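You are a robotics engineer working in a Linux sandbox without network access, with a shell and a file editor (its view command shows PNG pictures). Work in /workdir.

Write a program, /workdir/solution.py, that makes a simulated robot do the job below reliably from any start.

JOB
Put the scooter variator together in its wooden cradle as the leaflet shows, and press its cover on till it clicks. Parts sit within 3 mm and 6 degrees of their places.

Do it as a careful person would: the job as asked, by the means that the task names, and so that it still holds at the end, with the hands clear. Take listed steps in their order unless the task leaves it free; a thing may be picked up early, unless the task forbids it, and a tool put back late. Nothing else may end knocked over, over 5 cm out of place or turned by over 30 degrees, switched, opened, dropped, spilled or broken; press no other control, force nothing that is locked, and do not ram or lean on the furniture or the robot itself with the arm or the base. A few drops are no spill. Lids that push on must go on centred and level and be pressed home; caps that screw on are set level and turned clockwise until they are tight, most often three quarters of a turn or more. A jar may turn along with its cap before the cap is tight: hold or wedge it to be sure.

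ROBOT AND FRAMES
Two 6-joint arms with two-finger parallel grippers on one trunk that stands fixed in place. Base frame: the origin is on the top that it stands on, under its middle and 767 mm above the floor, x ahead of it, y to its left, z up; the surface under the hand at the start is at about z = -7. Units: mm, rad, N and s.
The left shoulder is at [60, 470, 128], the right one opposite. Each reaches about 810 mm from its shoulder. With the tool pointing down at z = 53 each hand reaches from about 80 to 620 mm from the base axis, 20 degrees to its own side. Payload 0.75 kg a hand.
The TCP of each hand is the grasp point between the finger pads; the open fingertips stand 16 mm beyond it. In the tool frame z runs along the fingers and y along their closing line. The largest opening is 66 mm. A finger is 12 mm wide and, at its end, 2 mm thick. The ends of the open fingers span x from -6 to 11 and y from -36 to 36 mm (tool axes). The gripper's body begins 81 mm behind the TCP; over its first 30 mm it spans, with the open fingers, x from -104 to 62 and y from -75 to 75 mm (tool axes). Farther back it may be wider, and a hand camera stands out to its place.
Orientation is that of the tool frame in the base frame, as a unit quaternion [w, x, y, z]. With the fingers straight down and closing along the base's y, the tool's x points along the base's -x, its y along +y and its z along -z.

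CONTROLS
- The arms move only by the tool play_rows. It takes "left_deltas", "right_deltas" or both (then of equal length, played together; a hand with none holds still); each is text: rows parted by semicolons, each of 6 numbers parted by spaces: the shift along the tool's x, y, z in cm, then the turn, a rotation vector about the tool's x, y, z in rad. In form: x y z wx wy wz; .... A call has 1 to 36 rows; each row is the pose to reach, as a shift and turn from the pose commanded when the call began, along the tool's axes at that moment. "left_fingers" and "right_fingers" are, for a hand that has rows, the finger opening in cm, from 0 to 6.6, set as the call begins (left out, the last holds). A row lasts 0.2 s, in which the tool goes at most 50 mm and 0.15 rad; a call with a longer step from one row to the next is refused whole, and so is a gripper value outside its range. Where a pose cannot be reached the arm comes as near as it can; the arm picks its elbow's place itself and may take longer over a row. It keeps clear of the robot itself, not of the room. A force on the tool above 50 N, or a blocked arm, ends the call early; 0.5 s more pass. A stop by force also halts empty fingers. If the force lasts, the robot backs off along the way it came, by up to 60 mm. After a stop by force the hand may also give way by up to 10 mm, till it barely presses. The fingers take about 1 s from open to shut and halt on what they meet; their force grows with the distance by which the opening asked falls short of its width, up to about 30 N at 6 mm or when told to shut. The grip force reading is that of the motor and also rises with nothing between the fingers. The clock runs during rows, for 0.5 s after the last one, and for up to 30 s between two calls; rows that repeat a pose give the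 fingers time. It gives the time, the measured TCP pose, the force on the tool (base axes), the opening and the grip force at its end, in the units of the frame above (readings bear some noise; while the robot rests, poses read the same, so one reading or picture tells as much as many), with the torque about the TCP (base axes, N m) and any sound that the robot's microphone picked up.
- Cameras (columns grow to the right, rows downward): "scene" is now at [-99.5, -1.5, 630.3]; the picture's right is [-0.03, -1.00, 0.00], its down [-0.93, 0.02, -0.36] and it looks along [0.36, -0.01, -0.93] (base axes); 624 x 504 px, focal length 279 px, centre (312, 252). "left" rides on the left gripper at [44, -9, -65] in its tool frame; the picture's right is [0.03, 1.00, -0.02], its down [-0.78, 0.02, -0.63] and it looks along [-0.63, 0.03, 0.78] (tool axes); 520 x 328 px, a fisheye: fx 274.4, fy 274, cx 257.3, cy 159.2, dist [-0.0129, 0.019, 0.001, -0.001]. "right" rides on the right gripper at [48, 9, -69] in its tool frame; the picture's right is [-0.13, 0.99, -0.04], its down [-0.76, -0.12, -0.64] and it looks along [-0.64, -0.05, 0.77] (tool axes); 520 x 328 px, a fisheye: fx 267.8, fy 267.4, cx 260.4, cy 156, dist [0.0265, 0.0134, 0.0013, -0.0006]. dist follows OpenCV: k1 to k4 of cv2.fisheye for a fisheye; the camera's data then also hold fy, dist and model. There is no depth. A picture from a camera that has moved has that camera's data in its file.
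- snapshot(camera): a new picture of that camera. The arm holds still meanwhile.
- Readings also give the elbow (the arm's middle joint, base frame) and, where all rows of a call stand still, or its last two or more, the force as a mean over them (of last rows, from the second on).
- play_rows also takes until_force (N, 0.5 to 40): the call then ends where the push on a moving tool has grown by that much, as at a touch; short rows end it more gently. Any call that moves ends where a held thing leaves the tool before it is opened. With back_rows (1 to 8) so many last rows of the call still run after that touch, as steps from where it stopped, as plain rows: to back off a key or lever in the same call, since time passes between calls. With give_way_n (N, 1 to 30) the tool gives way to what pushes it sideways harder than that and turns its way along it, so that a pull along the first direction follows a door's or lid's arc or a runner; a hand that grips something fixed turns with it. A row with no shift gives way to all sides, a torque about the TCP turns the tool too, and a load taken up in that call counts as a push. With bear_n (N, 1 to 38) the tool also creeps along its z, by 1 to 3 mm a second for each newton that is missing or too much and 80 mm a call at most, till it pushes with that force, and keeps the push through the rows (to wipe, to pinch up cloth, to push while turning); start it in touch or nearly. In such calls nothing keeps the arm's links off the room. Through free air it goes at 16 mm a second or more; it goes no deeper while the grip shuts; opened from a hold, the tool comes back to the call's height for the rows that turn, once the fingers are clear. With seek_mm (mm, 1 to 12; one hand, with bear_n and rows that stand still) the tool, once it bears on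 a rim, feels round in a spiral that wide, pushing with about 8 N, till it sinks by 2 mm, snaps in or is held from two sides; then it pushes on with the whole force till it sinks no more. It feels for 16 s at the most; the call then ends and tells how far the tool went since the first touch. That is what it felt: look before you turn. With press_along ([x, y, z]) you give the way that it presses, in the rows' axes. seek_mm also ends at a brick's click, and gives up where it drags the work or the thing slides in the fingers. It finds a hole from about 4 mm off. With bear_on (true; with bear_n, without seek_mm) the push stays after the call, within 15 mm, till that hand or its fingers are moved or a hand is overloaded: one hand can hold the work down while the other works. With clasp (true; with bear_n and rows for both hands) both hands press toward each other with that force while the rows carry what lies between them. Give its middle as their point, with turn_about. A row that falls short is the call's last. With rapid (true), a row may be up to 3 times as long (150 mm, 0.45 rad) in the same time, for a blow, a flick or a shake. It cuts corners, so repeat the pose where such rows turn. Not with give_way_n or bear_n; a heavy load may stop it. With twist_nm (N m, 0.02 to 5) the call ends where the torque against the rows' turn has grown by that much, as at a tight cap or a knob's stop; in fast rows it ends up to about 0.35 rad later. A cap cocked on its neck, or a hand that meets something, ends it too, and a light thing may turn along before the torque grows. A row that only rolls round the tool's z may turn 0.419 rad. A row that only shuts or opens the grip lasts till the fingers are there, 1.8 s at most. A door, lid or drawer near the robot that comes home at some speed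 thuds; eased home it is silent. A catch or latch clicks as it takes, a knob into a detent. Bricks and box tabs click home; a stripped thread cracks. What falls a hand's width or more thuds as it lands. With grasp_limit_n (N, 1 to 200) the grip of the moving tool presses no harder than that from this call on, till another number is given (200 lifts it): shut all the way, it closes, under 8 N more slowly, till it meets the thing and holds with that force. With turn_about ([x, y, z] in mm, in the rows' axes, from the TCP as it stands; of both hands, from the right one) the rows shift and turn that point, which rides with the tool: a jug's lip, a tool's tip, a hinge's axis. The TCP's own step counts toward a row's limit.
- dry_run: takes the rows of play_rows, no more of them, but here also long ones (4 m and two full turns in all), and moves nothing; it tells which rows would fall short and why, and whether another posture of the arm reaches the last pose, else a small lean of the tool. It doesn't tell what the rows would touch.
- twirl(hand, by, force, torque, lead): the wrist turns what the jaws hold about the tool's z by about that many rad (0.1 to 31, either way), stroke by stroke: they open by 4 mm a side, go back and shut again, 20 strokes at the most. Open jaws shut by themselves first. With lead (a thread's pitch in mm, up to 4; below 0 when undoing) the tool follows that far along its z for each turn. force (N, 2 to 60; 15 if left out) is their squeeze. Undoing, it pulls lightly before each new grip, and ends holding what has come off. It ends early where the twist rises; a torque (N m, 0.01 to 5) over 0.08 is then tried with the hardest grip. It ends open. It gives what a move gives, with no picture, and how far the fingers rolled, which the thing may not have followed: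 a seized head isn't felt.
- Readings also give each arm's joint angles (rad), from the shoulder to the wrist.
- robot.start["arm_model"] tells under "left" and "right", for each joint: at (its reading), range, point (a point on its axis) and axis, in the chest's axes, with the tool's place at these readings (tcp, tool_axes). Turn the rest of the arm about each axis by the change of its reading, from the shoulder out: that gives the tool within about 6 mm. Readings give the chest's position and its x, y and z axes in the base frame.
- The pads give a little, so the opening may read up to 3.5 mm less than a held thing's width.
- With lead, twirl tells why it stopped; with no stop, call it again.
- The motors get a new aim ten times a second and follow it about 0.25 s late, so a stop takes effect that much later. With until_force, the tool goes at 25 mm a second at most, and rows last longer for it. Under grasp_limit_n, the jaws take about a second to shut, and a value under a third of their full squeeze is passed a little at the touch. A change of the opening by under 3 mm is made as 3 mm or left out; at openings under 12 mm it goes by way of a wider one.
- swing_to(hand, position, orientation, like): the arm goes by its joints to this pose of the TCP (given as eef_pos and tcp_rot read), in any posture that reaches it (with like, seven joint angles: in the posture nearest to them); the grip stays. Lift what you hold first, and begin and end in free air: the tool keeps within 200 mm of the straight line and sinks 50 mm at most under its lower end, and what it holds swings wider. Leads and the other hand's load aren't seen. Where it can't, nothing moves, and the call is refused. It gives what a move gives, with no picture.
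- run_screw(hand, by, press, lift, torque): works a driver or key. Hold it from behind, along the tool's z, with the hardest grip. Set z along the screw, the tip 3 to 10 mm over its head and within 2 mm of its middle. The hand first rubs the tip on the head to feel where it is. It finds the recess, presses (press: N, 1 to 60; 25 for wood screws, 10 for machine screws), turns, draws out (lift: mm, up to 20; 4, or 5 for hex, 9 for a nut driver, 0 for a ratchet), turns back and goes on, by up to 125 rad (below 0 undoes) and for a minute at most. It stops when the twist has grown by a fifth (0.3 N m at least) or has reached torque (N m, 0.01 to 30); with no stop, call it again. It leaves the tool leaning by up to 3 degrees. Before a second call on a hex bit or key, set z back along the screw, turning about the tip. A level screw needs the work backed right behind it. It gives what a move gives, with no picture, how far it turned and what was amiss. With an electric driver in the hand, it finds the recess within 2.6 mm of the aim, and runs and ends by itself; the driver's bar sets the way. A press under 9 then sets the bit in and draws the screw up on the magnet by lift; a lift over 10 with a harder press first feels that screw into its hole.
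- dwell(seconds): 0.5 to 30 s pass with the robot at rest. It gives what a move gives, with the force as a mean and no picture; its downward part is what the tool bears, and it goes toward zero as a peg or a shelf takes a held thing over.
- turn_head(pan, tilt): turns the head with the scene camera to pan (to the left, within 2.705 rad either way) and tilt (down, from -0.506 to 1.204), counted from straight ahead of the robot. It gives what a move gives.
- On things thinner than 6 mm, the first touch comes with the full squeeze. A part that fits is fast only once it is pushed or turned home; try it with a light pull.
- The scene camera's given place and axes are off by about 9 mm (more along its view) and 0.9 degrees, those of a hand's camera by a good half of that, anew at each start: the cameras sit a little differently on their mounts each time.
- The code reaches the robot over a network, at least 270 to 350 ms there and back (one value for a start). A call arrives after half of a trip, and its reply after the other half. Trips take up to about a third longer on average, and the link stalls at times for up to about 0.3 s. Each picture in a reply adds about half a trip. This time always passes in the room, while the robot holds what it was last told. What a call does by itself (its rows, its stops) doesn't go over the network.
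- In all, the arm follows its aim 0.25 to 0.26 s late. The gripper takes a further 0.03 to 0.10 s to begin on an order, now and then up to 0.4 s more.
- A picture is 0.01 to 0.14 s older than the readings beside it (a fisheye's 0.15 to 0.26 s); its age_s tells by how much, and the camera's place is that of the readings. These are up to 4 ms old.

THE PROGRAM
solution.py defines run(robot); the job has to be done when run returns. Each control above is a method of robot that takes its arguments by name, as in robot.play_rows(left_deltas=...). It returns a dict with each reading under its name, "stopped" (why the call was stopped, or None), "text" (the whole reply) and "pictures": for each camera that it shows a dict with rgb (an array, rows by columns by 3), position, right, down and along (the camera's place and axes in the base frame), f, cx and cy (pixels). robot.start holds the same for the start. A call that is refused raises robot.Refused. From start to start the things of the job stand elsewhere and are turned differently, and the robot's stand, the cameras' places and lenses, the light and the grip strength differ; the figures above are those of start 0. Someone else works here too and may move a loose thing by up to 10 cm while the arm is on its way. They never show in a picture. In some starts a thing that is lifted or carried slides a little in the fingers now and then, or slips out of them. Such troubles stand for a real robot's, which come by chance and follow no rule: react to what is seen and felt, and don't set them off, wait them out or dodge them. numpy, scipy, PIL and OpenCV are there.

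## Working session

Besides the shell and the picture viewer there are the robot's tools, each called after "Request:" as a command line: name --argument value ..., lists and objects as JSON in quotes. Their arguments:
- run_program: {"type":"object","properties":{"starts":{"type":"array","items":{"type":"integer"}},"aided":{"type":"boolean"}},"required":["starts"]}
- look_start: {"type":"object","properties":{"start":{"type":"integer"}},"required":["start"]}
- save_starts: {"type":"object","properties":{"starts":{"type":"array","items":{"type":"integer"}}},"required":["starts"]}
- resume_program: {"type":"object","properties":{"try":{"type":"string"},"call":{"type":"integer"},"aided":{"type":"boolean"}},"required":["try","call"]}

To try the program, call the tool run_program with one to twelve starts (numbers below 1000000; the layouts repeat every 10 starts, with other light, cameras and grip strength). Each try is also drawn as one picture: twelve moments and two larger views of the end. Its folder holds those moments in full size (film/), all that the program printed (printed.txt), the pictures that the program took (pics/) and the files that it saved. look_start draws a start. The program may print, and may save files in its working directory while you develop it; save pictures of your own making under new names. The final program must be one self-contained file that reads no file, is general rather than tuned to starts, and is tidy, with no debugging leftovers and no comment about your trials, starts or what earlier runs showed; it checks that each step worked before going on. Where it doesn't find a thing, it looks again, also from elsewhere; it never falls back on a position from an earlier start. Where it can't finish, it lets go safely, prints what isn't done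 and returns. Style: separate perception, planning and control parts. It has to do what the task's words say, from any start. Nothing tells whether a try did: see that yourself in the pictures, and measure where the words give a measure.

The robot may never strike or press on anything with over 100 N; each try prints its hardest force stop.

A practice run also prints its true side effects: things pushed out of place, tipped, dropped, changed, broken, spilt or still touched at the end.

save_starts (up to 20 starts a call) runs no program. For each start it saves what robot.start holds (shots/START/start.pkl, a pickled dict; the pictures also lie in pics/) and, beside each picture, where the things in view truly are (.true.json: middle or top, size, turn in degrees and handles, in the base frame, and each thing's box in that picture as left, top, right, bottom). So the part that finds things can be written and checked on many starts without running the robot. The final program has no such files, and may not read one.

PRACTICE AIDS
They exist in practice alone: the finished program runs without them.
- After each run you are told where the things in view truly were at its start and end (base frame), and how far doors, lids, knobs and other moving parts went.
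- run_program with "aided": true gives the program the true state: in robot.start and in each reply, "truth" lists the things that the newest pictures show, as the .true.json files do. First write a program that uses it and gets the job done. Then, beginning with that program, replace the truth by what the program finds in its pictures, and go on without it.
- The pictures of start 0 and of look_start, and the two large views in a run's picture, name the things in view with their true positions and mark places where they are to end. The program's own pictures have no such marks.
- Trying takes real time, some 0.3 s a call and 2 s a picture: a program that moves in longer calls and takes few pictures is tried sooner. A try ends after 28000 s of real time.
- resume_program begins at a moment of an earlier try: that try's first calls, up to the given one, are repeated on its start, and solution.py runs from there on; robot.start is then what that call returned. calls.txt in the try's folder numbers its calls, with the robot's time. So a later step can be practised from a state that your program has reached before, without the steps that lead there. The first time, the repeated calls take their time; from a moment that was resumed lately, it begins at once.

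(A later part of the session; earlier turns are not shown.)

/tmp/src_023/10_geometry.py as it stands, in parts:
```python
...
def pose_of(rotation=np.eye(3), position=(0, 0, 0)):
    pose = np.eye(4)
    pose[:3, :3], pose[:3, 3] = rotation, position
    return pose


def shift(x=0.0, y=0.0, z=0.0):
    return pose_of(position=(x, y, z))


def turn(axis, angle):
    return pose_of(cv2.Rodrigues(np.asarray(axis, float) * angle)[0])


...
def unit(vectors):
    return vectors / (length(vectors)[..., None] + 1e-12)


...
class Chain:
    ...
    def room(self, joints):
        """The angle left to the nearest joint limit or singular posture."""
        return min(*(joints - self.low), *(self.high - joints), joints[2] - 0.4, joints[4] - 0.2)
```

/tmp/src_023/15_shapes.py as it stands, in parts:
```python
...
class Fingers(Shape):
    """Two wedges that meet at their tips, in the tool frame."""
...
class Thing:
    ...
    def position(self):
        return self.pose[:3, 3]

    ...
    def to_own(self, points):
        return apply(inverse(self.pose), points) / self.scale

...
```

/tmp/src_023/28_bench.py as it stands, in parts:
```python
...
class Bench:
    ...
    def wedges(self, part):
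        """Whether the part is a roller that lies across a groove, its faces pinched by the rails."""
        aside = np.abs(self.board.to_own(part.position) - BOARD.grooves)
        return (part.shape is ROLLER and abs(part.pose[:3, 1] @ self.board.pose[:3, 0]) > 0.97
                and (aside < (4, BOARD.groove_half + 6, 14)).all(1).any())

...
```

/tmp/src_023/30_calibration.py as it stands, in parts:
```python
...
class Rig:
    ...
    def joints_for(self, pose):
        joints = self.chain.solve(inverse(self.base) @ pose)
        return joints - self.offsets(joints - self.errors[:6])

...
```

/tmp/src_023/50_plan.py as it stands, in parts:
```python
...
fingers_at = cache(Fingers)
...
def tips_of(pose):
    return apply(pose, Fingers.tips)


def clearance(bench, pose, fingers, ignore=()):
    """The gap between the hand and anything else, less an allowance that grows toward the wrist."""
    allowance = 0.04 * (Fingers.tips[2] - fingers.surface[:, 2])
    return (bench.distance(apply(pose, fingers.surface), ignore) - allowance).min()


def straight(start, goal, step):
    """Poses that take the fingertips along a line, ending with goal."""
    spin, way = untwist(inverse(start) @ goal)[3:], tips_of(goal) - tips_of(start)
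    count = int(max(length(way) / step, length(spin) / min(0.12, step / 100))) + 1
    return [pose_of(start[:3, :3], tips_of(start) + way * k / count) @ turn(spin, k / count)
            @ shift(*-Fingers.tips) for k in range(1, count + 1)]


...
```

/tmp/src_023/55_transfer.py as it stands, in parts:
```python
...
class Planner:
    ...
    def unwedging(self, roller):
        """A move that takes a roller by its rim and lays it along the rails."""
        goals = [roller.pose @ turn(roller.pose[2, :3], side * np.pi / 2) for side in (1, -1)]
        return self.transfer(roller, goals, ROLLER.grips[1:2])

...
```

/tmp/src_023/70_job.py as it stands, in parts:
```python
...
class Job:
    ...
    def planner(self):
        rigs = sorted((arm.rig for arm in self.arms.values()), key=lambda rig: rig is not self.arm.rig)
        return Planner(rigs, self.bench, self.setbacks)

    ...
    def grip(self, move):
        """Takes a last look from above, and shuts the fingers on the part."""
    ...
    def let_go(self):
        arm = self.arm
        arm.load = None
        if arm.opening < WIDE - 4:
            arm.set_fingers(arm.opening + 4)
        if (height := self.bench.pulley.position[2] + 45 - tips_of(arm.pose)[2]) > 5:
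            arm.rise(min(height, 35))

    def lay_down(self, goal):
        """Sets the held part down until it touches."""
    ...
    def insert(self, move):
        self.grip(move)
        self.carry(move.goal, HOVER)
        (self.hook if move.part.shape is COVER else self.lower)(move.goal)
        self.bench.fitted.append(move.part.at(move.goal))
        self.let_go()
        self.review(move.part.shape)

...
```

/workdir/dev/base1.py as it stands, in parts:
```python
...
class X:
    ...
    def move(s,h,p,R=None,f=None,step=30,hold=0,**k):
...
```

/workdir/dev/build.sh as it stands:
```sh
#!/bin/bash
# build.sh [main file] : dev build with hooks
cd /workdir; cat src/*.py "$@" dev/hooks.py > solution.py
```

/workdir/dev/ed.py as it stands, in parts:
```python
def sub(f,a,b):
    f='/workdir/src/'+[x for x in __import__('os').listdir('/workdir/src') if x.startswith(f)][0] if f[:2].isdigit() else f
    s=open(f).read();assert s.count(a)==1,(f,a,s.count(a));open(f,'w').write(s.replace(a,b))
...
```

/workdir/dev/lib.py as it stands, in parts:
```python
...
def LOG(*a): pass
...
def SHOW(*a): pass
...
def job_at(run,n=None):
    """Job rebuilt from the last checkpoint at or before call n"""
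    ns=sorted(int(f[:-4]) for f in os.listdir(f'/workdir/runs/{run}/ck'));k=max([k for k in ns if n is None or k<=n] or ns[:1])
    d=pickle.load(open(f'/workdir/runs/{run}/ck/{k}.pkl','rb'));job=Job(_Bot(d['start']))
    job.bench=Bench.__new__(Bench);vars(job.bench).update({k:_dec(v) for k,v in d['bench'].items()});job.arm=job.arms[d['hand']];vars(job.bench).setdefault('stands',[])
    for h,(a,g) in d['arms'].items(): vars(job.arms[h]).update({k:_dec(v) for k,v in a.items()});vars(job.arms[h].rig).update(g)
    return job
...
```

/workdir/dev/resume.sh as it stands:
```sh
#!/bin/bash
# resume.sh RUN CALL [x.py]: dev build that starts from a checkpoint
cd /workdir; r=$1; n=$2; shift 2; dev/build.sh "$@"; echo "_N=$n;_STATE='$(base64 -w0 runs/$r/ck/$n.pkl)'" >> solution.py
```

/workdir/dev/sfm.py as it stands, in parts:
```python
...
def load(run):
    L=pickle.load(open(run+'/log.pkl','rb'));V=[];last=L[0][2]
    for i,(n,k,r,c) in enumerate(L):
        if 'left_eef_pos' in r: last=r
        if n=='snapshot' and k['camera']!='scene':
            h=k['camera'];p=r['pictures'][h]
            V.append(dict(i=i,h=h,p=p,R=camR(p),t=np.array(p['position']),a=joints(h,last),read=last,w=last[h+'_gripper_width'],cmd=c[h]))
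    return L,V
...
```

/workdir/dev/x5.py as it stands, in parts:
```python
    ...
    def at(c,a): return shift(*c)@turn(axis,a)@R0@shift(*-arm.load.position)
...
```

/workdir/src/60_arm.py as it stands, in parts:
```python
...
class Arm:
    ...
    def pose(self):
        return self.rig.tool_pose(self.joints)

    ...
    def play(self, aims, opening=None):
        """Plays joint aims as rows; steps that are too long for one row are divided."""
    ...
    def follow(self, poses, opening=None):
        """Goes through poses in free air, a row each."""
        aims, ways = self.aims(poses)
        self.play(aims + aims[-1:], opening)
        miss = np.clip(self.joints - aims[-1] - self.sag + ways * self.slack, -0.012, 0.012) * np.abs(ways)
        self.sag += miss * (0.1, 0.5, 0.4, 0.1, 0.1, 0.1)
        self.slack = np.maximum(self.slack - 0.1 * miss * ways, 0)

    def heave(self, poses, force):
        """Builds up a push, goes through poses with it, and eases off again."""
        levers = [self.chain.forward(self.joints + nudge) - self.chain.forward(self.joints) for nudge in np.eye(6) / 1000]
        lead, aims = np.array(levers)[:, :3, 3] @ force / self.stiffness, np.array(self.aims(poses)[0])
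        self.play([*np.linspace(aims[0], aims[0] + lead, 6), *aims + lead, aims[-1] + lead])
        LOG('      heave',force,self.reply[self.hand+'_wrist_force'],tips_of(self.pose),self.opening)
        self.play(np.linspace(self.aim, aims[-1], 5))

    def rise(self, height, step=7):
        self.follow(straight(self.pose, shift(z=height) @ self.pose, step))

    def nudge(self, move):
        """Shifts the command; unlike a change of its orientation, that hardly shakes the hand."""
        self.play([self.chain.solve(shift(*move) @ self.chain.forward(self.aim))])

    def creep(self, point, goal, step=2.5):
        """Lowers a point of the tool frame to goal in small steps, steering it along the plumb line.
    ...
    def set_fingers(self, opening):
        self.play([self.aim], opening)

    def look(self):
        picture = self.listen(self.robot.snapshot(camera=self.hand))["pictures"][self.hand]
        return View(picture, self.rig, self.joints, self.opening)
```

```bash
cd /workdir && cat src/60_* dev/hooks.py dev/x5.py dev/lib.py dev/ed.py
```

```text
# ======================================================================================
# Control: the arms
# ======================================================================================

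class Arm:
    """Moves one hand through true tool poses.

    Friction makes each joint trail its aim by a nearly fixed angle, so the aims lead the wanted
    angles by that much; the leads are learnt from where the joints come to rest.
    """
    stiffness = np.array([65, 100, 250, 80, 200, np.inf])       # N m a rad

    def __init__(self, robot, hand):
        self.robot, self.hand, self.rig = robot, hand, Rig(robot.start, hand)
        self.chain = self.rig.chain
        self.sag, self.slack = np.array([0, 12, 6, 0, 0, 0]) / 1000, np.array([2.5, 12, 8, 2, 2.5, 2]) / 1000
        self.load, self.heard_click = None, False
        self.read(robot.start)
        self.aim = self.joints

    @property
    def pose(self):
        return self.rig.tool_pose(self.joints)

    @property
    def axes(self):
        """Outward, to the left and up, as seen from the arm."""
        return turn(Z, -self.joints[0])[:3, :3]

    @property
    def upward_force(self):
        return self.reply[f"{self.hand}_wrist_force"][2]

    def listen(self, reply):
        self.heard_click |= any(word in str(reply.get("heard")) for word in ("snap", "click"))
        return reply

    def read(self, reply):
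        """Takes in a reply; the joint angles are sharpened with the finer readings of the tool."""
        self.reply, self.opening = self.listen(reply), reply[f"{self.hand}_gripper_width"]
        joints = np.array(reply[f"{self.hand}_joint angles"])[self.chain.used] * self.chain.signs
        rotation = Rotation.from_quat(np.roll(reply[f"{self.hand}_tcp_rot"], -1)).as_matrix()
        to_tool, noise = inverse(self.chain.forward(joints)), np.repeat([0.1, 0.0007], 3)
        miss = untwist(to_tool @ pose_of(rotation, reply[f"{self.hand}_eef_pos"])) / noise
        nudges = np.eye(6) * 0.0005
        slopes = np.array([untwist(to_tool @ self.chain.forward(joints + nudge)) for nudge in nudges]) / noise
        self.joints = joints + nudges @ np.linalg.solve(slopes @ slopes.T + np.eye(6), slopes @ miss)

    def anchor(self):
        """Commands the present pose outright, so that later rows count from a known pose."""
        self.aim, pose = self.joints, self.chain.forward(self.joints)
        orientation = np.roll(Rotation.from_matrix(pose[:3, :3]).as_quat(), 1)
        self.read(self.robot.swing_to(hand=self.hand, position=pose[:3, 3].tolist(), orientation=orientation.tolist(),
                                      like=[float(angle) for angle in self.reply[f"{self.hand}_joint angles"]]))

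    def play(self, aims, opening=None):
        """Plays joint aims as rows; steps that are too long for one row are divided."""
        rows = []
        for before, after in itertools.pairwise([self.aim, *aims]):
            step = untwist(inverse(self.chain.forward(before)) @ self.chain.forward(after))
            rows += list(np.linspace(before, after, int(max(length(step[:3]) / 48, length(step[3:]) / 0.146)) + 2)[1:])
        options = {} if opening is None else {f"{self.hand}_fingers": float(np.clip(opening, 0, WIDE)) / 10}
        for batch in np.array_split(rows, (len(rows) + 35) // 36):
            to_tool = inverse(self.chain.forward(self.aim))
            steps = [untwist(to_tool @ self.chain.forward(aim)) / (10, 10, 10, 1, 1, 1) for aim in batch]
            options[f"{self.hand}_deltas"] = "; ".join(" ".join(f"{v:.6f}" for v in step) for step in steps)
            self.read(self.robot.play_rows(**options))
            self.aim = batch[-1]
            if self.reply["stopped"] or "out of reach" in self.reply["text"]:
                reason = self.reply["stopped"] or "a pose was out of reach"
                self.anchor()
                raise Setback(f"the {self.hand} arm stopped: {reason}")

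    def aims(self, poses):
        """The joint aims for a run of poses, and which way each joint turns last."""
        reached, ways, aims = self.joints, np.zeros(6), []
        for pose in poses:
            step = self.rig.joints_for(pose) - reached
            moving = np.abs(step) > 0.001
            reached, ways = reached + step * moving, np.where(moving, np.sign(step), ways)
            aims.append(reached - self.sag + ways * self.slack)
        return aims, ways

    def follow(self, poses, opening=None):
        """Goes through poses in free air, a row each."""
        aims, ways = self.aims(poses)
        self.play(aims + aims[-1:], opening)
        miss = np.clip(self.joints - aims[-1] - self.sag + ways * self.slack, -0.012, 0.012) * np.abs(ways)
        self.sag += miss * (0.1, 0.5, 0.4, 0.1, 0.1, 0.1)
        self.slack = np.maximum(self.slack - 0.1 * miss * ways, 0)

    def heave(self, poses, force):
        """Builds up a push, goes through poses with it, and eases off again."""
        levers = [self.chain.forward(self.joints + nudge) - self.chain.forward(self.joints) for nudge in np.eye(6) / 1000]
        lead, aims = np.array(levers)[:, :3, 3] @ force / self.stiffness, np.array(self.aims(poses)[0])
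        self.play([*np.linspace(aims[0], aims[0] + lead, 6), *aims + lead, aims[-1] + lead])
        LOG('      heave',force,self.reply[self.hand+'_wrist_force'],tips_of(self.pose),self.opening)
        self.play(np.linspace(self.aim, aims[-1], 5))

    def rise(self, height, step=7):
        self.follow(straight(self.pose, shift(z=height) @ self.pose, step))

    def nudge(self, move):
        """Shifts the command; unlike a change of its orientation, that hardly shakes the hand."""
        self.play([self.chain.solve(shift(*move) @ self.chain.forward(self.aim))])

    def creep(self, point, goal, step=2.5):
        """Lowers a point of the tool frame to goal in small steps, steering it along the plumb line.

        Ends early where the hand is held up with a few newtons; returns the height left.
        """
        axes = self.axes
        miss, free_forces = axes @ (apply(self.pose, point) - goal), [8.0]
        side, level = np.sign(self.aim[0] - self.joints[0]), miss[2]
        for _ in range(int(level / step) + 12):
            if miss[2] < 0.5:
                break
            stride = min(step, max(level, 0))
            level -= stride
            sideways = -0.6 * miss[1] * (abs(miss[1]) > 0.25)
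            if sideways * side < 0:
                side, sideways = -side, sideways - side
            sink = np.clip(0.6 * (miss[2] - level) + 0.4 * stride, 1.1, 1.3 * step)
            self.nudge(axes.T @ np.clip((-0.35 * miss[0], sideways, -sink), -10, 10))
            before, miss = miss[2], axes @ (apply(self.pose, point) - goal)
            LOG('      creep',miss,'sink %.1f'%sink,self.reply[self.hand+'_wrist_force'])
            if before - miss[2] > 0.6 * sink:
                free_forces.append(self.upward_force)
            elif self.upward_force > max(2.0, np.median(free_forces)) + 4.5:
                break
        return miss[2]

    def sidle(self, point, goal):
        """Turns at the waist alone, which keeps the height, till a point of the tool frame is abreast of goal."""
        for _ in range(4):
            left = (goal - apply(self.pose, point)) @ self.axes[1]
            LOG('      sidle',self.axes@(apply(self.pose, point)-goal),self.reply[self.hand+'_wrist_force'])
            if abs(left) < 0.6:
                break
            self.nudge(np.sign(left) * max(abs(left), 1.1) * self.axes[1])

    def burden(self):
        """The weight that hangs on the hand; going up and then down cancels the joints' friction."""
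        self.rise(10, 3)
        going_up = self.upward_force
        self.rise(-8, 3)
        LOG('  burden',going_up,self.upward_force)
        return -(going_up + self.upward_force) / 2

    def press(self, most=40.0):
        """Pushes straight down, harder and harder, till just after a click is heard."""
        for _ in range(30):
            if length(self.reply[f"{self.hand}_wrist_force"]) > most:
                break
            last = self.heard_click
            self.nudge(-2.5 * Z)
            LOG('      press',tips_of(self.pose),self.reply[self.hand+'_wrist_force'])
            if last:
                break
        for _ in range(30):
            if self.upward_force < 8:
                break
            self.nudge(min(6.0, self.upward_force / 4) * Z)

    def set_fingers(self, opening):
        self.play([self.aim], opening)

    def look(self):
        picture = self.listen(self.robot.snapshot(camera=self.hand))["pictures"][self.hand]
        return View(picture, self.rig, self.joints, self.opening)



# ---------------------------------------------------------------- dev hooks
import pickle as _pk, time as _tm, traceback as _tb, os as _os, sys as _sys
np.set_printoptions(precision=2,suppress=True,linewidth=190)
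cv2.setNumThreads(1)
_LOG=[None];_R=[None]
def LOG(*a):
    if _LOG[0] is None: _LOG[0]=open('log.txt','a',buffering=1)
    r=_R[0];print('[%d %.0f]'%(r.n,r.t) if r else '',*a,file=_LOG[0])
class _Rec:
    def __init__(s,robot):
        s._r=robot;s.start=robot.start;s.Refused=robot.Refused;s.n=0;s.t=0;s.truth=robot.start.get('truth')
        s.f=open('log.pkl','wb') if type(robot).__name__!='Replay' else None;s.put(('start',{},robot.start));_R[0]=s
    def put(s,x):
        if s.f: _pk.dump(x,s.f);s.f.flush()
    def __getattr__(s,name):
        def call(**k):
            try: r=getattr(s._r,name)(**k)
            except s.Refused as e: s.put((name,k,str(e)));s.n+=1;LOG('REFUSED',name,e);raise
            s.n+=1;s.t=r.get('time_s',s.t);s.put((name,k,r))
            if r.get('truth'): s.truth=r['truth']
            odd=[l for l in r['text'].split('\n') if l and not l.startswith(('time_s','left_','right_','chest','head pan','left joints','right joints'))]
            if name!='snapshot' and (r.get('stopped') or odd): LOG('!!',name,r.get('stopped'),odd)
            return r
        return call
K6=np.repeat([1,1/DEG],3)
_SH={s.name:s for s in (PULLEY,ROLLER,PLATE,SLIDE,COVER)}
def SHOW(tag,view,*things):
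    _os.makedirs('show',exist_ok=True);t=things[0];u=view.project(t.position);half=max(55,(t.shape.girth+10)*275/length(view.eye-t.position));s=200/half
    M=np.array([[s,0,200-s*u[0]],[0,s,200-s*u[1]]]);im=cv2.warpAffine(view.rgb[...,::-1].copy(),M,(400,400),flags=cv2.INTER_CUBIC)
    for th,col in zip(things[:2],((0,0,255),(0,255,0))):
        for p in visible_edges(th,view,[o for o in things if o is not th])[1][::2 if th.shape is SLIDE else 1]:
            q=M@[p[0],p[1],1];cv2.circle(im,(int(q[0]*16),int(q[1]*16)),14,col,-1,cv2.LINE_AA,4)
    cv2.putText(im,'%d %s'%(_R[0].n,tag),(3,15),0,.5,(0,255,255),1);cv2.imwrite('show/%04d_%s.jpg'%(_R[0].n,tag),im)
def REL(pulley,part):
    p=inverse(pulley.pose)@part.pose;a=heading(p[:3,3])
    return 'r %.2f a %.1f z %.2f yaw %.1f tilt %.1f'%(length(p[:2,3])/pulley.scale,a/DEG,p[2,3]/pulley.scale,(heading(p[:,1])/DEG-90),np.arcsin(p[2,1] if part.shape is ROLLER else length(p[:2,2]))/DEG)
def TRUTH(name):
    T=_R[0].truth or [];P=[t for t in T if 'pulley' in t['name']]
    if P: _R[0].pulley=P[0]
    P=vars(_R[0]).get('pulley');out='truth'
    for t in T if P else ():
        d=np.subtract(t.get('centre',(0,0,0)),P['centre'])
        if name in t['name'] and length(d[:2])<50: out+=' (r%.1f a%.0f z%.0f y%.0f t%s)'%(length(d[:2]),wrap(heading(d)/DEG-P['yaw']-30,360),d[2]-9.5,wrap(t['yaw']-P['yaw']-30,360),t.get('tilt'))
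    return out+(' pyaw %s'%P['yaw'] if P else '')
def DESCRIBE(m):
    if m is None: return None
    f=lambda p:'yaw %.0f pitch %.0f room %.2f'%(heading(p[:,1])/DEG-90,np.arcsin(p[2,0])/DEG,m.rig.room(p))
    return '%s %s -> %s w %.1f/%.1f'%(m.rig.hand,f(m.grasp),f(m.goal@inverse(m.part.pose)@m.grasp),m.width,m.opening)
def _enc(x):
    if isinstance(x,Thing): return ('T',getattr(x.shape,'name','board' if x.shape is BOARD else None),x.shape.bulk,x.pose,x.scale,x.match)
    return [_enc(y) for y in x] if isinstance(x,list) else x
def _dec(x):
    if isinstance(x,tuple) and x[0]=='T': return Thing(dict(_SH,board=BOARD).get(x[1]) or Shape(*x[2]),*x[3:])
    return [_dec(y) for y in x] if isinstance(x,list) else x
def CHECKPOINT(job):
    r=_R[0];_os.makedirs('ck',exist_ok=True)
    d=dict(start={k:(v if k!='pictures' else {h:dict(p,rgb=p['rgb'][:2,:2]) for h,p in v.items()}) for k,v in r.start.items()},hand=job.arm.hand,counts=(job.surveys,job.setbacks),bench={k:_enc(v) for k,v in vars(job.bench).items()},
        arms={h:({k:_enc(v) for k,v in vars(a).items() if k not in('robot','rig','chain')},{k:vars(a.rig)[k] for k in('errors','mount','base')}) for h,a in job.arms.items()})
    _pk.dump(d,open('ck/%d.pkl'%r.n,'wb'));LOG('CHECKPOINT')
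def RESUME(robot):
    d=globals().get('_STATE')
    if not d: return Job(robot)
    import base64;d=_pk.loads(base64.b64decode(d));robot.start=d['start'];robot.n=globals()['_N'];job=Job(robot)
    job.bench=Bench.__new__(Bench);vars(job.bench).update({k:_dec(v) for k,v in d['bench'].items()});job.arm=job.arms[d['hand']];job.surveys,job.setbacks=d.get('counts',(1,0));vars(job.bench).setdefault('stands',[])
    for h,(a,g) in d['arms'].items(): vars(job.arms[h]).update({k:_dec(v) for k,v in a.items()});vars(job.arms[h].rig).update(g)
    return job
_run=run
def run(robot):
    t=_tm.process_time()
    try: _run(_Rec(robot))
    except Exception:
        LOG(_tb.format_exc());print('EXC',_tb.format_exc()[-300:])
    LOG('end; cpu',round(_tm.process_time()-t))

def _rep(job,tag):
    arm=job.arm;r=arm.reply;v=arm.look();T=_R[0].truth
    ro=[t['centre'][1:] for t in T if ('roller' in t['name'] or 'slide' in t['name']) and 150<t['centre'][1]<260]
    LOG(tag,job.bench.board.to_own(tips_of(arm.pose)),'roll %.2f'%arm.pose[2,1],r['left_wrist_force'],arm.opening,ro)
    SHOW(tag,v,arm.load.at(arm.pose@arm.load.pose))
def _rolled(pose,roller,angle,drive):
    axis=roller.pose[:3,1]
    return shift(*roller.position+drive*angle*np.cross(axis,Z))@turn(axis,angle)@shift(*-roller.position)@pose
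def _hold(self):
    b=self.bench;arm=self.arms['right'];pts=b.board.to_base(grid(np.arange(-90,60,10),np.arange(-250,-170,10),[0]))
    opts=[hand_pose(p,heading(p-arm.chain.shoulder)) for p in pts]
    pose=max(opts,key=lambda p:min(15,clearance(b,shift(z=1)@p,Fingers(0),[b.board]))-0.02*length(b.board.to_own(tips_of(p))-(-30,-250,0)))
    arm.follow(plan_route(arm.rig,b,arm.pose,shift(z=15)@pose,WIDE),0)
    arm.creep(Fingers.tips,tips_of(pose),4)
    for _ in range(12):
        arm.nudge(-5*Z);LOG('hold',b.board.to_own(tips_of(arm.pose)),arm.reply['right_wrist_force'])
        if arm.upward_force>28: break
def _wl(self,move):
    self.grip(move);arm=self.arm;_rep(self,'start');along=-self.bench.board.pose[:3,1];axis=np.cross(Z,along);R0=pose_of(arm.pose[:3,:3])
    def at(c,a): return shift(*c)@turn(axis,a)@R0@shift(*-arm.load.position)
    for k,L in enumerate((25,30,34,34,34,34,34,34)):
        c=apply(arm.pose,arm.load.position);c[2]=move.part.position[2]
        arm.play(arm.aims([at(c,a) for a in np.linspace(0 if k==0 else .4,-.4,10)])[0]);LOG('back',tips_of(arm.pose),arm.reply['left_wrist_force'],arm.opening)
        c=apply(arm.pose,arm.load.position)
        arm.heave([at(c+8*(a+.4)*along,a) for a in np.linspace(-.4,.4,11)],L*along+7*Z);_rep(self,'stroke%d'%k)
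        if arm.burden()<4.5: return self.lay_down(move.goal)
def _asm(self):
    _hold(self)
    for part in [p for p in self.bench.loose if self.bench.wedges(p)]:
        try: _wl(self,self.planner.unwedging(part))
        except Setback as e: LOG('SETBACK',e);self.let_go()
    arm=self.arms['right']
    for _ in range(12):
        if arm.upward_force>6: arm.nudge(6*Z)
    arm.rise(60)
Job.assemble=_asm
import glob,pickle,time,sys,json,os
sys.path.insert(0,'/workdir/dev')
for _f in sorted(glob.glob('/workdir/src/*.py')): exec(compile(open(_f).read(),_f,'exec'))
np.set_printoptions(precision=2,suppress=True,linewidth=190)
cv2.setNumThreads(1)
from mont import *
def truth_of(s):
    T={}
    for f in glob.glob(f'/workdir/shots/{s}/pics/*.true.json'):
        d=json.load(open(f));d=d if isinstance(d,list) else d.get('things',d)
        for t in d:T[(t['name'],tuple(t.get('centre',t.get('top',()))))]=t
    return list(T.values())
def calls(run):
    f=open(run+'/log.pkl','rb');L=[]
    try:
        while 1:L.append(pickle.load(f))
    except Exception: return L
RUNS=['007_start20','011_start21','011_start23','011_start24','011_start26','011_start28']
def survey(r,cal=True):
    V,st=pickle.load(open(f'/workdir/runs/{r}/survey.pkl','rb'))
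    rigs={h:Rig(st,h) for h in HANDS}
    bench=Bench(find_board([View(st['pictures']['scene'])],5),[g.chain.shoulder for g in rigs.values()])
    if cal:
        e,bench.table=pickle.load(open(f'/workdir/runs/{r}/cal.pkl','rb'))
        for h in HANDS: vars(rigs[h]).update(e[h])
    return [View(p,rigs[h],j,o) for h,p,j,o in V],bench,rigs,st
RUNS+=['012_start%d'%s for s in (31,32,33,34,35,36,38,39,50,53,60)]
def named(st,n): return [t for t in st['truth'] if n in t['name']]
def par(f,items):
    import multiprocessing as mp
    with mp.get_context('fork').Pool(2) as p: return p.map(f,items,1)

def save_cal(path,rigs,bench): pickle.dump(({h:{k:vars(rigs[h])[k] for k in ('errors','mount','base')} for h in HANDS},bench.table),open(path,'wb'))
def LOG(*a): pass
def align(things,st):
    """rigid transform own frame -> truth frame from the things"""
    A=[];B=[]
    for t in things:
        c=t.to_base((0,0,{PULLEY:-9.5,COVER:14.35,PLATE:5.75}.get(t.shape,0)));TT=np.array([x['centre'] for x in named(st,t.shape.name)])
        if len(TT) and length(c-TT).min()<9: A.append(c);B.append(TT[length(c-TT).argmin()])
    A=np.array(A);B=np.array(B);R=Rotation.align_vectors(B-B.mean(0),A-A.mean(0))[0].as_matrix()
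    T=pose_of(R,B.mean(0)-R@A.mean(0));return T,apply(T,A)-B
_h=open('/workdir/dev/hooks.py').read();exec(_h[_h.index('K6='):_h.index('def SHOW')]+_h[_h.index('def REL'):_h.index('def TRUTH')]+_h[_h.index('def DESCRIBE'):_h.index('def CHECKPOINT')])
def SHOW(*a): pass
class _Bot:
    def __init__(s,st): s.start=st
def job_at(run,n=None):
    """Job rebuilt from the last checkpoint at or before call n"""
    ns=sorted(int(f[:-4]) for f in os.listdir(f'/workdir/runs/{run}/ck'));k=max([k for k in ns if n is None or k<=n] or ns[:1])
    d=pickle.load(open(f'/workdir/runs/{run}/ck/{k}.pkl','rb'));job=Job(_Bot(d['start']))
    job.bench=Bench.__new__(Bench);vars(job.bench).update({k:_dec(v) for k,v in d['bench'].items()});job.arm=job.arms[d['hand']];vars(job.bench).setdefault('stands',[])
    for h,(a,g) in d['arms'].items(): vars(job.arms[h]).update({k:_dec(v) for k,v in a.items()});vars(job.arms[h].rig).update(g)
    return job
def replay(run,job=None):
    """{call: (name,args,reply,{hand:joints},view)}"""
    L=calls('/workdir/runs/'+run);job=job or job_at(run);out={};n0=len(open(f'/workdir/runs/{run}/calls.txt').readlines())-len(L)+1
    arms={h:Arm(job.robot,h) for h in HANDS}
    for i,(name,k,r) in enumerate(L):
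        v=None
        if isinstance(r,str): continue
        if name=='snapshot':
            h=k['camera']
            if h in HANDS: v=View(r['pictures'][h],job.arms[h].rig,arms[h].joints,arms[h].opening)
        else:
            for a in arms.values(): a.read(r)
        out[n0+i]=(name,k,r,{h:a.joints for h,a in arms.items()},v)
    return out
def sub(f,a,b):
    f='/workdir/src/'+[x for x in __import__('os').listdir('/workdir/src') if x.startswith(f)][0] if f[:2].isdigit() else f
    s=open(f).read();assert s.count(a)==1,(f,a,s.count(a));open(f,'w').write(s.replace(a,b))
def between(f,a,b,new):
    """replace from the start of a up to the start of b (None = end)"""
    f='/workdir/src/'+[x for x in __import__('os').listdir('/workdir/src') if x.startswith(f)][0] if f[:2].isdigit() else f
    s=open(f).read();assert s.count(a)==1,(f,a,s.count(a));i=s.index(a);j=s.index(b,i+1) if b else len(s);open(f,'w').write(s[:i]+new+s[j:])
```

```bash
cd /workdir && grep -h prepared runs/023_*/log.txt && cat > dev/x6.py <<'E'

def _rep(job,tag):
    arm=job.arm;r=arm.reply;v=arm.look();T=_R[0].truth
    ro=[t['centre'][1:] for t in T if ('roller' in t['name'] or 'slide' in t['name']) and 150<t['centre'][1]<260]
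    LOG(tag,job.bench.board.to_own(tips_of(arm.pose)),'roll %.2f'%arm.pose[2,1],r['left_wrist_force'],arm.opening,ro)
    SHOW(tag,v,arm.load.at(arm.pose@arm.load.pose))
def _wl(self,move):
    self.grip(move);arm=self.arm;b=self.bench;_rep(self,'start');R0=pose_of(move.grasp[:3,:3])
    c=move.part.position.copy()
    for k,side in enumerate((1,-1,1,-1)):
        floor=np.r_[c[:2],b.board.position[2]];up=shift(*floor)@R0@shift(*-Fingers.tips)
        arm.set_fingers(24)
        arm.follow(straight(arm.pose,shift(z=4)@up,7))
        arm.rise(10,3);base=arm.upward_force
        left=arm.creep(Fingers.tips,floor-2*Z)
        arm.set_fingers(0);_rep(self,'gripped left %.1f'%left)
        along=side*unit(up[:3,1]*(1,1,0));axis=np.cross(Z,along);up=shift(*tips_of(arm.pose))@R0@shift(*-Fingers.tips);f=tips_of(up)+10*along
        poses=[shift(*f)@turn(axis,a)@shift(*-f)@up for a in np.arange(0,.51,.05)]
        LOG('clear',[round(clearance(b,p,fingers_at(17),[b.board]),1) for p in poses],along)
        poses=list(itertools.takewhile(lambda p:clearance(b,p,fingers_at(17),[b.board])>-1 and arm.rig.room(p)>.08,poses))
        if len(poses)<2: continue
        arm.heave(poses,8*along-25*Z);_rep(self,'stroke%d'%k)
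        c=tips_of(arm.pose)-8.6*arm.pose[:3,2]
        arm.rise(12,3);LOG('burden',base,arm.upward_force);_rep(self,'lifted')
        if arm.upward_force>base-4:
            arm.load.pose[2,3]-=5.6
            return self.lay_down(move.goal)
        arm.rise(-11,3)
def _asm(self):
    for part in [p for p in self.bench.loose if self.bench.wedges(p)]:
        try: _wl(self,self.planner.unwedging(part))
        except Setback as e: LOG('SETBACK',e)
        self.let_go()
Job.assemble=_asm
E
dev/resume.sh 023_start77 199 dev/x6.py; cat > /tmp/t.py <<'E'
from lib import *
for s in (74,75,76,77,78):
    j=job_at('023_start%d'%s,0);b=j.bench
    print(s,[(p.shape.name[0]+'W'*int(b.wedges(p)),*np.round(b.board.to_own(p.position)[:2]).astype(int).tolist()) for p in sorted(b.loose,key=lambda p:(round(b.board.to_own(p.position)[0]/20),p.position[1]))])
E
dev/py /tmp/t.py
```

```text
[60 111] prepared 11 scale 0.997
[60 110] prepared 11 scale 1.007
[60 108] prepared 10 scale 1.045
[60 109] prepared 11 scale 1.021
[60 105] prepared 11 scale 1.029
[60 108] prepared 11 scale 1.017
[60 110] prepared 11 scale 1.017
[60 110] prepared 11 scale 1.010
[60 111] prepared 11 scale 1.027
[60 103] prepared 11 scale 1.000
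74 [('s', -141, 179), ('s', -97, 157), ('r', -58, 115), ('s', -58, 210), ('r', -48, -107), ('r', -38, 154), ('r', 0, 115), ('rW', 0, 162), ('r', 0, 200), ('c', 59, -180), ('r', 91, 132)]
75 [('r', -89, -5), ('r', -86, 62), ('r', -58, 115), ('r', -58, 163), ('r', -58, 210), ('r', -46, -144), ('rW', 0, 115), ('s', 0, 163), ('s', 0, 202), ('c', 55, -206), ('s', 87, 197)]
76 [('r', -102, 186), ('rW', -58, 115), ('s', -57, 210), ('r', -35, -123), ('r', -39, 160), ('r', -31, 245), ('s', 0, 115), ('r', -1, 197), ('r', 19, 155), ('c', 62, -169), ('s', 74, -94)]
77 [('r', -92, 245), ('r', -58, 115), ('rW', -58, 163), ('s', -57, 210), ('r', -44, -128), ('s', -21, 221), ('r', 0, 115), ('rW', 0, 163), ('c', 48, -204), ('r', 94, 239), ('s', 116, 287)]
78 [('r', -87, 209), ('r', -58, 114), ('rW', -58, 162), ('s', -56, 230), ('r', -49, -111), ('r', -21, 159), ('r', -23, 222), ('r', 0, 115), ('s', 28, 283), ('c', 57, -209), ('s', 87, -15)]
```

Request:
resume_program --try "023_start77" --call 199 --aided true

```text
start 77: the program ran to its end; ended at 433 s after 59 calls; force stops 2, the hardest at 50 N; side effects: none; picture: runs/027_start77/film.png
truly, at the start (base frame, mm): yellow roller middle [203.0, 176.0, 13.0], turned 96.0 degrees; yellow roller middle [347.0, 271.0, 13.0], turned 113.0 degrees; yellow roller middle [209.0, 127.0, 13.0], turned -175.0 degrees; yellow roller middle [158.0, 254.0, 13.0], turned 146.0 degrees; yellow roller middle [261.0, 183.0, 13.0], turned 98.0 degrees; yellow roller middle [267.0, 134.0, 13.0], turned 4.0 degrees; ramp plate middle [252.0, -115.0, 20.0], turned -98.0 degrees; slide piece middle [363.0, 322.0, 0.0], turned -46.0 degrees; slide piece middle [233.0, 239.0, 12.0], turned 162.0 degrees; slide piece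 middle [197.0, 223.0, 12.0], turned -173.0 degrees; variator cover middle [355.0, -181.0, 19.0], turned -77.0 degrees; variator pulley middle [281.0, 19.0, 26.0], turned -83.0 degrees; blue parts board middle [281.0, 19.0, 6.0], turned -83.0 degrees; variator leaflet middle [508.0, 39.0, 125.0], turned -82.0 degrees; rag middle [306.0, -417.0, 11.0], its own corners [[300.0, -406.0, 3.0], [334.0, -428.0, -6.0], [463.0, -383.0, -6.0], [233.0, -344.0, -1.0]], 45% lying open
truly, at the end (base frame, mm): yellow roller middle [203.0, 177.0, 13.0], turned 97.0 degrees; yellow roller middle [257.0, 30.0, 27.0], turned 157.0 degrees; yellow roller middle [300.0, 35.0, 27.0], turned 37.0 degrees; yellow roller middle [284.0, -5.0, 27.0], turned -109.0 degrees; yellow roller middle [261.0, 184.0, 13.0], turned 97.0 degrees; yellow roller middle [304.0, 11.0, 27.0], turned -23.0 degrees; ramp plate middle [252.0, -114.0, 20.0], turned -98.0 degrees; slide piece middle [233.0, 240.0, 12.0], turned 162.0 degrees; slide piece middle [197.0, 224.0, 12.0], turned -173.0 degrees; variator cover middle [354.0, -180.0, 19.0], turned -77.0 degrees; rag middle [306.0, -417.0, 11.0], its own corners [[300.0, -406.0, 3.0], [334.0, -428.0, -6.0], [463.0, -383.0, -6.0], [233.0, -344.0, -1.0]], 45% lying open
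The variator is together, and its cover has clicked.
```

```bash
cd /workdir && cut -c1-220 runs/027_start77/log.txt
```

```text
[201 358]   hover [ 0.05 -0.01 -0.02  0.    0.04 -2.2 ] 0.80
[203 362]       creep [-0.02 -0.26 15.28] sink 3.5 [1.8, -0.7, 3.0]
[204 363]       creep [-0.11 -0.49 10.9 ] sink 3.4 [0.7, -1.2, 2.3]
[205 364]       creep [ 0.39 -0.39  8.33] sink 2.9 [0.3, -0.2, 3.2]
[206 365]       creep [-0.29 -0.4   6.11] sink 3.5 [0.4, 0.2, 2.9]
[207 366]       creep [-0.52 -0.32  1.62] sink 4.2 [0.0, -1.6, 2.7]
[208 367]       creep [-0.81 -0.38 -0.81] sink 1.5 [0.6, 0.2, 2.0]
[209 369]   grip -1.1 [0.58 0.15 1.03 0.08 0.15 0.41]
[210 369] start [ -0.9  163.11   6.3 ] roll -0.00 [-0.8, 0.3, 1.7] 16.5 [[176.0, 13.0], [183.0, 13.0], [239.0, 12.0], [223.0, 12.0]]
[214 375]       creep [ 0.16 -0.8  17.25] sink 2.5 [1.3, -1.7, -2.5]
[215 376]       creep [ 2.81 -1.07 17.16] sink 3.2 [1.9, -2.0, -0.6]
[216 377]       creep [ 3.88 -0.36 16.15] sink 3.2 [1.3, -1.3, 1.1]
[217 378]       creep [ 2.91 -0.6  14.18] sink 3.2 [0.8, -2.1, 1.2]
[218 379]       creep [ 2.3  -0.21 12.42] sink 3.2 [0.6, -0.9, 3.3]
[219 380]       creep [ 2.25 -0.21  9.81] sink 3.2 [0.0, -0.6, 3.4]
[220 381]       creep [ 1.08 -0.35  5.87] sink 3.2 [1.1, -1.5, 2.9]
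[221 382]       creep [ 0.47 -0.53  3.  ] sink 3.2 [0.0, -0.6, 4.8]
[222 383]       creep [ 0.72 -0.6   3.01] sink 1.8 [-0.8, 0.5, 11.3]
[224 385] gripped left 3.0 [ -0.64 163.46   0.94] roll -0.03 [-2.0, 3.8, 16.9] 16.3 [[176.0, 13.0], [183.0, 13.0], [240.0, 12.0], [224.0, 12.0]]
[224 385] clear [np.float64(11.6), np.float64(11.6), np.float64(11.6), np.float64(11.6), np.float64(11.6), np.float64(11.6), np.float64(11.6), np.float64(11.6), np.float64(11.5), np.float64(11.5), np.float64(9.9)] [-0.12
[225 387] !! play_rows stopped in row 7 (left hand): the force on the tool passed its limit at 50 N (the readings are from after the stop); the commanded pose is now the measured one ['stops so far: 1, the hardest at 50 
[226 388] !! swing_to None ['stops so far: 1, the hardest at 50 N']
[226 388] SETBACK the left arm stopped: stopped in row 7 (left hand): the force on the tool passed its limit at 50 N (the readings are from after the stop); the commanded pose is now the measured one
[227 390] !! play_rows None ['stops so far: 1, the hardest at 50 N']
[228 392] !! play_rows None ['stops so far: 1, the hardest at 50 N']
[229 394] !! play_rows None ['stops so far: 1, the hardest at 50 N']
[230 394]   hover [ 1.02 -0.15 -0.02  0.   -0.01 -0.19] 0.79
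[231 396] !! play_rows None ['stops so far: 1, the hardest at 50 N']
[232 398] !! play_rows None ['stops so far: 1, the hardest at 50 N']
[232 398]       creep [-0.21 -0.33 13.38] sink 3.5 [-0.6, -0.8, 2.0]
[233 399] !! play_rows None ['stops so far: 1, the hardest at 50 N']
[233 399]       creep [-0.69  0.57  9.35] sink 3.3 [-0.2, -0.7, 2.5]
[234 400] !! play_rows None ['stops so far: 1, the hardest at 50 N']
[234 400]       creep [0.12 0.82 6.58] sink 3.0 [0.4, -0.7, 3.5]
[235 401] !! play_rows None ['stops so far: 1, the hardest at 50 N']
[235 401]       creep [0.3  0.07 3.56] sink 3.4 [1.1, -0.4, 3.0]
[236 402] !! play_rows None ['stops so far: 1, the hardest at 50 N']
[236 402]       creep [ 0.02  0.07 -0.99] sink 3.4 [0.4, -1.3, 2.8]
[237 403] !! play_rows None ['stops so far: 1, the hardest at 50 N']
[237 403]   grip -1.3 [ 0.13  0.3   1.33 -0.2   0.28 -0.01]
[238 403] start [-57.9  164.04   5.64] roll 0.00 [1.0, -0.6, 7.5] 16.3 [[177.0, 13.0], [184.0, 13.0], [240.0, 12.0], [224.0, 12.0]]
[239 405] !! play_rows None ['stops so far: 1, the hardest at 50 N']
[240 406] !! play_rows None ['stops so far: 1, the hardest at 50 N']
[241 408] !! play_rows None ['stops so far: 1, the hardest at 50 N']
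[242 409] !! play_rows None ['stops so far: 1, the hardest at 50 N']
[242 409]       creep [ 1.8   0.64 14.88] sink 2.5 [0.9, -2.6, -2.6]
[243 410] !! play_rows None ['stops so far: 1, the hardest at 50 N']
[243 410]       creep [ 3.3   0.44 14.55] sink 3.2 [3.4, -4.1, 1.2]
[244 411] !! play_rows None ['stops so far: 1, the hardest at 50 N']
[244 411]       creep [ 2.21 -0.2  12.63] sink 3.2 [2.6, -3.7, 0.1]
[245 412] !! play_rows None ['stops so far: 1, the hardest at 50 N']
[245 412]       creep [ 2.3  -0.44 11.18] sink 3.2 [1.2, -0.8, 2.2]
[246 414] !! play_rows None ['stops so far: 1, the hardest at 50 N']
[246 414]       creep [ 2.22 -0.56  9.27] sink 3.2 [1.1, -1.2, 3.7]
[247 415] !! play_rows None ['stops so far: 1, the hardest at 50 N']
[247 415]       creep [ 1.23 -0.26  5.75] sink 3.2 [0.0, -0.9, 3.6]
[248 416] !! play_rows None ['stops so far: 1, the hardest at 50 N']
[248 416]       creep [ 1.35 -0.59  3.03] sink 3.2 [0.2, 0.0, 5.3]
[249 417] !! play_rows None ['stops so far: 1, the hardest at 50 N']
[249 417]       creep [ 1.55 -0.72  3.02] sink 1.8 [-1.0, 1.6, 15.9]
[250 418] !! play_rows None ['stops so far: 1, the hardest at 50 N']
[251 418] gripped left 3.0 [-57.85 164.04   0.65] roll -0.03 [-3.3, 7.0, 19.5] 16.3 [[177.0, 13.0], [184.0, 13.0], [240.0, 12.0], [224.0, 12.0]]
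[251 418] clear [np.float64(11.3), np.float64(11.3), np.float64(11.3), np.float64(11.3), np.float64(11.3), np.float64(11.3), np.float64(11.0), np.float64(9.8), np.float64(8.7), np.float64(7.6), np.float64(6.7)] [-0.12  0
[252 421] !! play_rows stopped in row 7 (left hand): the force on the tool passed its limit at 50 N (the readings are from after the stop); the commanded pose is now the measured one ['stops so far: 2, the hardest at 50 
[253 422] !! swing_to None ['stops so far: 2, the hardest at 50 N']
[253 422] SETBACK the left arm stopped: stopped in row 7 (left hand): the force on the tool passed its limit at 50 N (the readings are from after the stop); the commanded pose is now the measured one
[254 423] !! play_rows None ['stops so far: 2, the hardest at 50 N']
[255 426] !! play_rows None ['stops so far: 2, the hardest at 50 N']
[256 427] !! play_rows None ['stops so far: 2, the hardest at 50 N']
[257 429] !! play_rows None ['stops so far: 2, the hardest at 50 N']
[258 433] !! play_rows None ['stops so far: 2, the hardest at 50 N']
[258 433] end; cpu 1
```

```bash
cd /workdir && python3 - <<'E'
import sys;sys.path.insert(0,'dev')
from ed import *
sub('dev/x6.py',"        arm.heave(poses,8*along-25*Z);_rep(self,'stroke%d'%k)","""        if arm.upward_force<22: arm.nudge(-1.5*Z)
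        lead=arm.aim-arm.rig.joints_for(poses[0]);lead[3:]=(arm.aim-arm.joints)[3:];dz=0
        for i in range(1,len(poses),2):
            dz+=np.clip((arm.upward_force-28)/8,-1.5,2)
            arm.play([arm.rig.joints_for(shift(z=dz)@p)+lead for p in poses[i:i+2]]);_rep(self,'stroke%d.%d'%(k,i))
        arm.follow([arm.pose])""")
sub('dev/hooks.py',"'left joints','right joints')","'left joints','right joints','stops so far')")
E
dev/resume.sh 023_start77 199 dev/x6.py
```

```text
(no output)
```

Request:
resume_program --try "023_start77" --call 199 --aided true

```text
start 77: the program ran to its end; ended at 497 s after 118 calls; force stops 0; side effects: none; picture: runs/028_start77/film.png
truly, at the start (base frame, mm): yellow roller middle [203.0, 176.0, 13.0], turned 96.0 degrees; yellow roller middle [347.0, 271.0, 13.0], turned 113.0 degrees; yellow roller middle [209.0, 127.0, 13.0], turned -175.0 degrees; yellow roller middle [158.0, 254.0, 13.0], turned 146.0 degrees; yellow roller middle [261.0, 183.0, 13.0], turned 98.0 degrees; yellow roller middle [267.0, 134.0, 13.0], turned 4.0 degrees; ramp plate middle [252.0, -115.0, 20.0], turned -98.0 degrees; slide piece middle [363.0, 322.0, 0.0], turned -46.0 degrees; slide piece middle [233.0, 239.0, 12.0], turned 162.0 degrees; slide piece middle [197.0, 223.0, 12.0], turned -173.0 degrees; variator cover middle [355.0, -181.0, 19.0], turned -77.0 degrees; variator pulley middle [281.0, 19.0, 26.0], turned -83.0 degrees; blue parts board middle [281.0, 19.0, 6.0], turned -83.0 degrees; variator leaflet middle [508.0, 39.0, 125.0], turned -82.0 degrees; rag middle [306.0, -417.0, 11.0], its own corners [[300.0, -406.0, 3.0], [334.0, -428.0, -6.0], [463.0, -383.0, -6.0], [233.0, -344.0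, -1.0]], 45% lying open
truly, at the end (base frame, mm): yellow roller middle [202.0, 174.0, 13.0], turned 97.0 degrees; yellow roller middle [257.0, 28.0, 27.0], turned 158.0 degrees; yellow roller middle [300.0, 33.0, 27.0], turned 38.0 degrees; yellow roller middle [284.0, -6.0, 27.0], turned -83.0 degrees; yellow roller middle [260.0, 181.0, 14.0], turned 98.0 degrees; yellow roller middle [304.0, 9.0, 27.0], turned -23.0 degrees; ramp plate middle [253.0, -116.0, 20.0], turned -97.0 degrees; slide piece middle [231.0, 237.0, 12.0], turned 162.0 degrees; slide piece middle [196.0, 221.0, 12.0], turned -173.0 degrees; variator cover middle [356.0, -182.0, 19.0], turned -76.0 degrees; rag middle [306.0, -417.0, 11.0], its own corners [[300.0, -406.0, 3.0], [334.0, -428.0, -6.0], [463.0, -383.0, -6.0], [233.0, -344.0, -1.0]], 45% lying open
The variator is together, and its cover has clicked.
```

```bash
cd /workdir && grep -v -e creep -e clear runs/028_start77/log.txt | cut -c1-190
```

```text
[201 358]   hover [-0.07 -0.13  0.    0.    0.01 -0.74] 0.78
[209 368]   grip -1.3 [0.19 0.3  0.95 0.14 0.37 0.13]
[210 368] start [ -0.47 163.09   6.42] roll -0.00 [-1.3, -0.2, 4.1] 16.3 [[176.0, 13.0], [183.0, 13.0], [239.0, 12.0], [223.0, 12.0]]
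[224 385] gripped left 2.9 [ -0.21 163.53   0.95] roll -0.02 [-1.3, 3.6, 15.9] 16.3 [[176.0, 13.0], [183.0, 13.0], [239.0, 12.0], [224.0, 12.0]]
[227 387] stroke0.1 [ -0.01 163.1    1.43] roll -0.11 [4.0, -6.9, 13.6] 16.7 [[176.0, 13.0], [184.0, 13.0], [239.0, 12.0], [224.0, 12.0]]
[229 389] stroke0.3 [ -0.12 162.83   2.59] roll -0.21 [3.1, -5.0, 15.4] 16.3 [[176.0, 13.0], [184.0, 13.0], [239.0, 12.0], [224.0, 12.0]]
[231 391] stroke0.5 [ -0.16 162.62   3.48] roll -0.31 [3.9, -4.2, 15.6] 16.3 [[176.0, 13.0], [184.0, 13.0], [239.0, 12.0], [224.0, 12.0]]
[233 393] stroke0.7 [ -0.03 162.72   4.3 ] roll -0.40 [3.8, -4.3, 17.0] 16.3 [[176.0, 13.0], [184.0, 13.0], [239.0, 12.0], [224.0, 12.0]]
[235 395] stroke0.9 [  0.05 162.87   5.09] roll -0.49 [2.6, -2.1, 19.9] 16.2 [[176.0, 13.0], [185.0, 13.0], [239.0, 12.0], [224.0, 12.0]]
[237 398] burden -4.9 -14.6
[238 398] lifted [ -2.56 165.52  12.11] roll -0.48 [0.9, -3.7, -14.6] 16.2 [[178.0, 20.0], [187.0, 20.0], [242.0, 19.0], [226.0, 19.0]]
[252 416] gripped left 5.8 [  0.38 167.93   3.51] roll -0.03 [-1.5, 3.2, 14.5] 16.2 [[179.0, 13.0], [187.0, 14.0], [242.0, 12.0], [226.0, 12.0]]
[255 420] stroke1.1 [  0.48 168.05   3.92] roll 0.07 [1.7, -2.7, 7.9] 16.3 [[179.0, 13.0], [187.0, 14.0], [242.0, 12.0], [226.0, 12.0]]
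[257 422] stroke1.3 [  0.25 168.22   4.85] roll 0.17 [0.8, -1.4, 12.6] 16.3 [[179.0, 13.0], [187.0, 14.0], [242.0, 12.0], [226.0, 12.0]]
[259 423] stroke1.5 [  0.5  168.52   6.07] roll 0.27 [0.5, -0.9, 14.1] 16.3 [[179.0, 13.0], [186.0, 14.0], [242.0, 12.0], [226.0, 12.0]]
[261 425] stroke1.7 [  0.31 168.4    6.85] roll 0.37 [0.0, 0.7, 19.4] 16.2 [[179.0, 13.0], [186.0, 14.0], [242.0, 12.0], [226.0, 12.0]]
[263 427] stroke1.9 [  0.37 168.19   7.82] roll 0.46 [-1.1, 0.9, 19.9] 16.3 [[179.0, 13.0], [186.0, 14.0], [242.0, 12.0], [226.0, 12.0]]
[265 431] burden -4.7 -12.7
[266 431] lifted [  0.1  168.11  11.93] roll 0.47 [2.2, -3.5, -12.7] 16.3 [[179.0, 17.0], [186.0, 18.0], [242.0, 16.0], [226.0, 16.0]]
[277 445] gripped left 17.9 [  2.01 166.92  15.38] roll -0.02 [-5.1, 8.7, 21.1] 11.6 [[179.0, 13.0], [186.0, 14.0], [242.0, 12.0], [226.0, 12.0]]
[280 448] stroke2.1 [  1.84 167.16  15.97] roll -0.11 [1.4, 1.4, 17.6] 9.5 [[179.0, 13.0], [186.0, 14.0], [242.0, 12.0], [226.0, 12.0]]
[281 450] !! play_rows stopped in row 2 (left hand): the held thing left the tool; the commanded pose is now the measured one ['stopped in row 2 (left hand): the held thing left the tool; th
[282 452] SETBACK the left arm stopped: stopped in row 2 (left hand): the held thing left the tool; the commanded pose is now the measured one
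[286 457]   hover [ 3.04  2.21 -0.1  -0.    0.    0.09] 0.80
[293 466]   grip -1.3 [0.56 0.14 0.42 0.13 0.27 0.23]
[294 466] start [-60.66 165.8    6.54] roll -0.00 [0.1, 0.5, 7.1] 16.3 [[178.0, 13.0], [185.0, 14.0], [241.0, 12.0], [226.0, 12.0]]
[303 476] gripped left 15.5 [-56.57 165.42  12.91] roll -0.01 [-3.0, 8.8, 18.3] 13.8 [[178.0, 13.0], [185.0, 14.0], [241.0, 12.0], [225.0, 12.0]]
[306 479] stroke0.1 [-56.62 165.65  13.47] roll -0.10 [-2.4, 7.8, 20.9] 12.9 [[177.0, 13.0], [185.0, 14.0], [241.0, 12.0], [225.0, 12.0]]
[308 481] stroke0.3 [-56.44 165.9   15.02] roll -0.21 [-2.9, 10.5, 22.1] 10.7 [[177.0, 13.0], [184.0, 14.0], [241.0, 12.0], [225.0, 12.0]]
[310 483] stroke0.5 [-56.61 166.61  15.29] roll -0.30 [-5.7, 16.4, 28.9] 8.8 [[177.0, 13.0], [184.0, 14.0], [241.0, 12.0], [225.0, 12.0]]
[311 485] !! play_rows stopped in row 2 (left hand): the held thing left the tool; the commanded pose is now the measured one ['stopped in row 2 (left hand): the held thing left the tool; th
[312 486] SETBACK the left arm stopped: stopped in row 2 (left hand): the held thing left the tool; the commanded pose is now the measured one
[317 497] end; cpu 1
```

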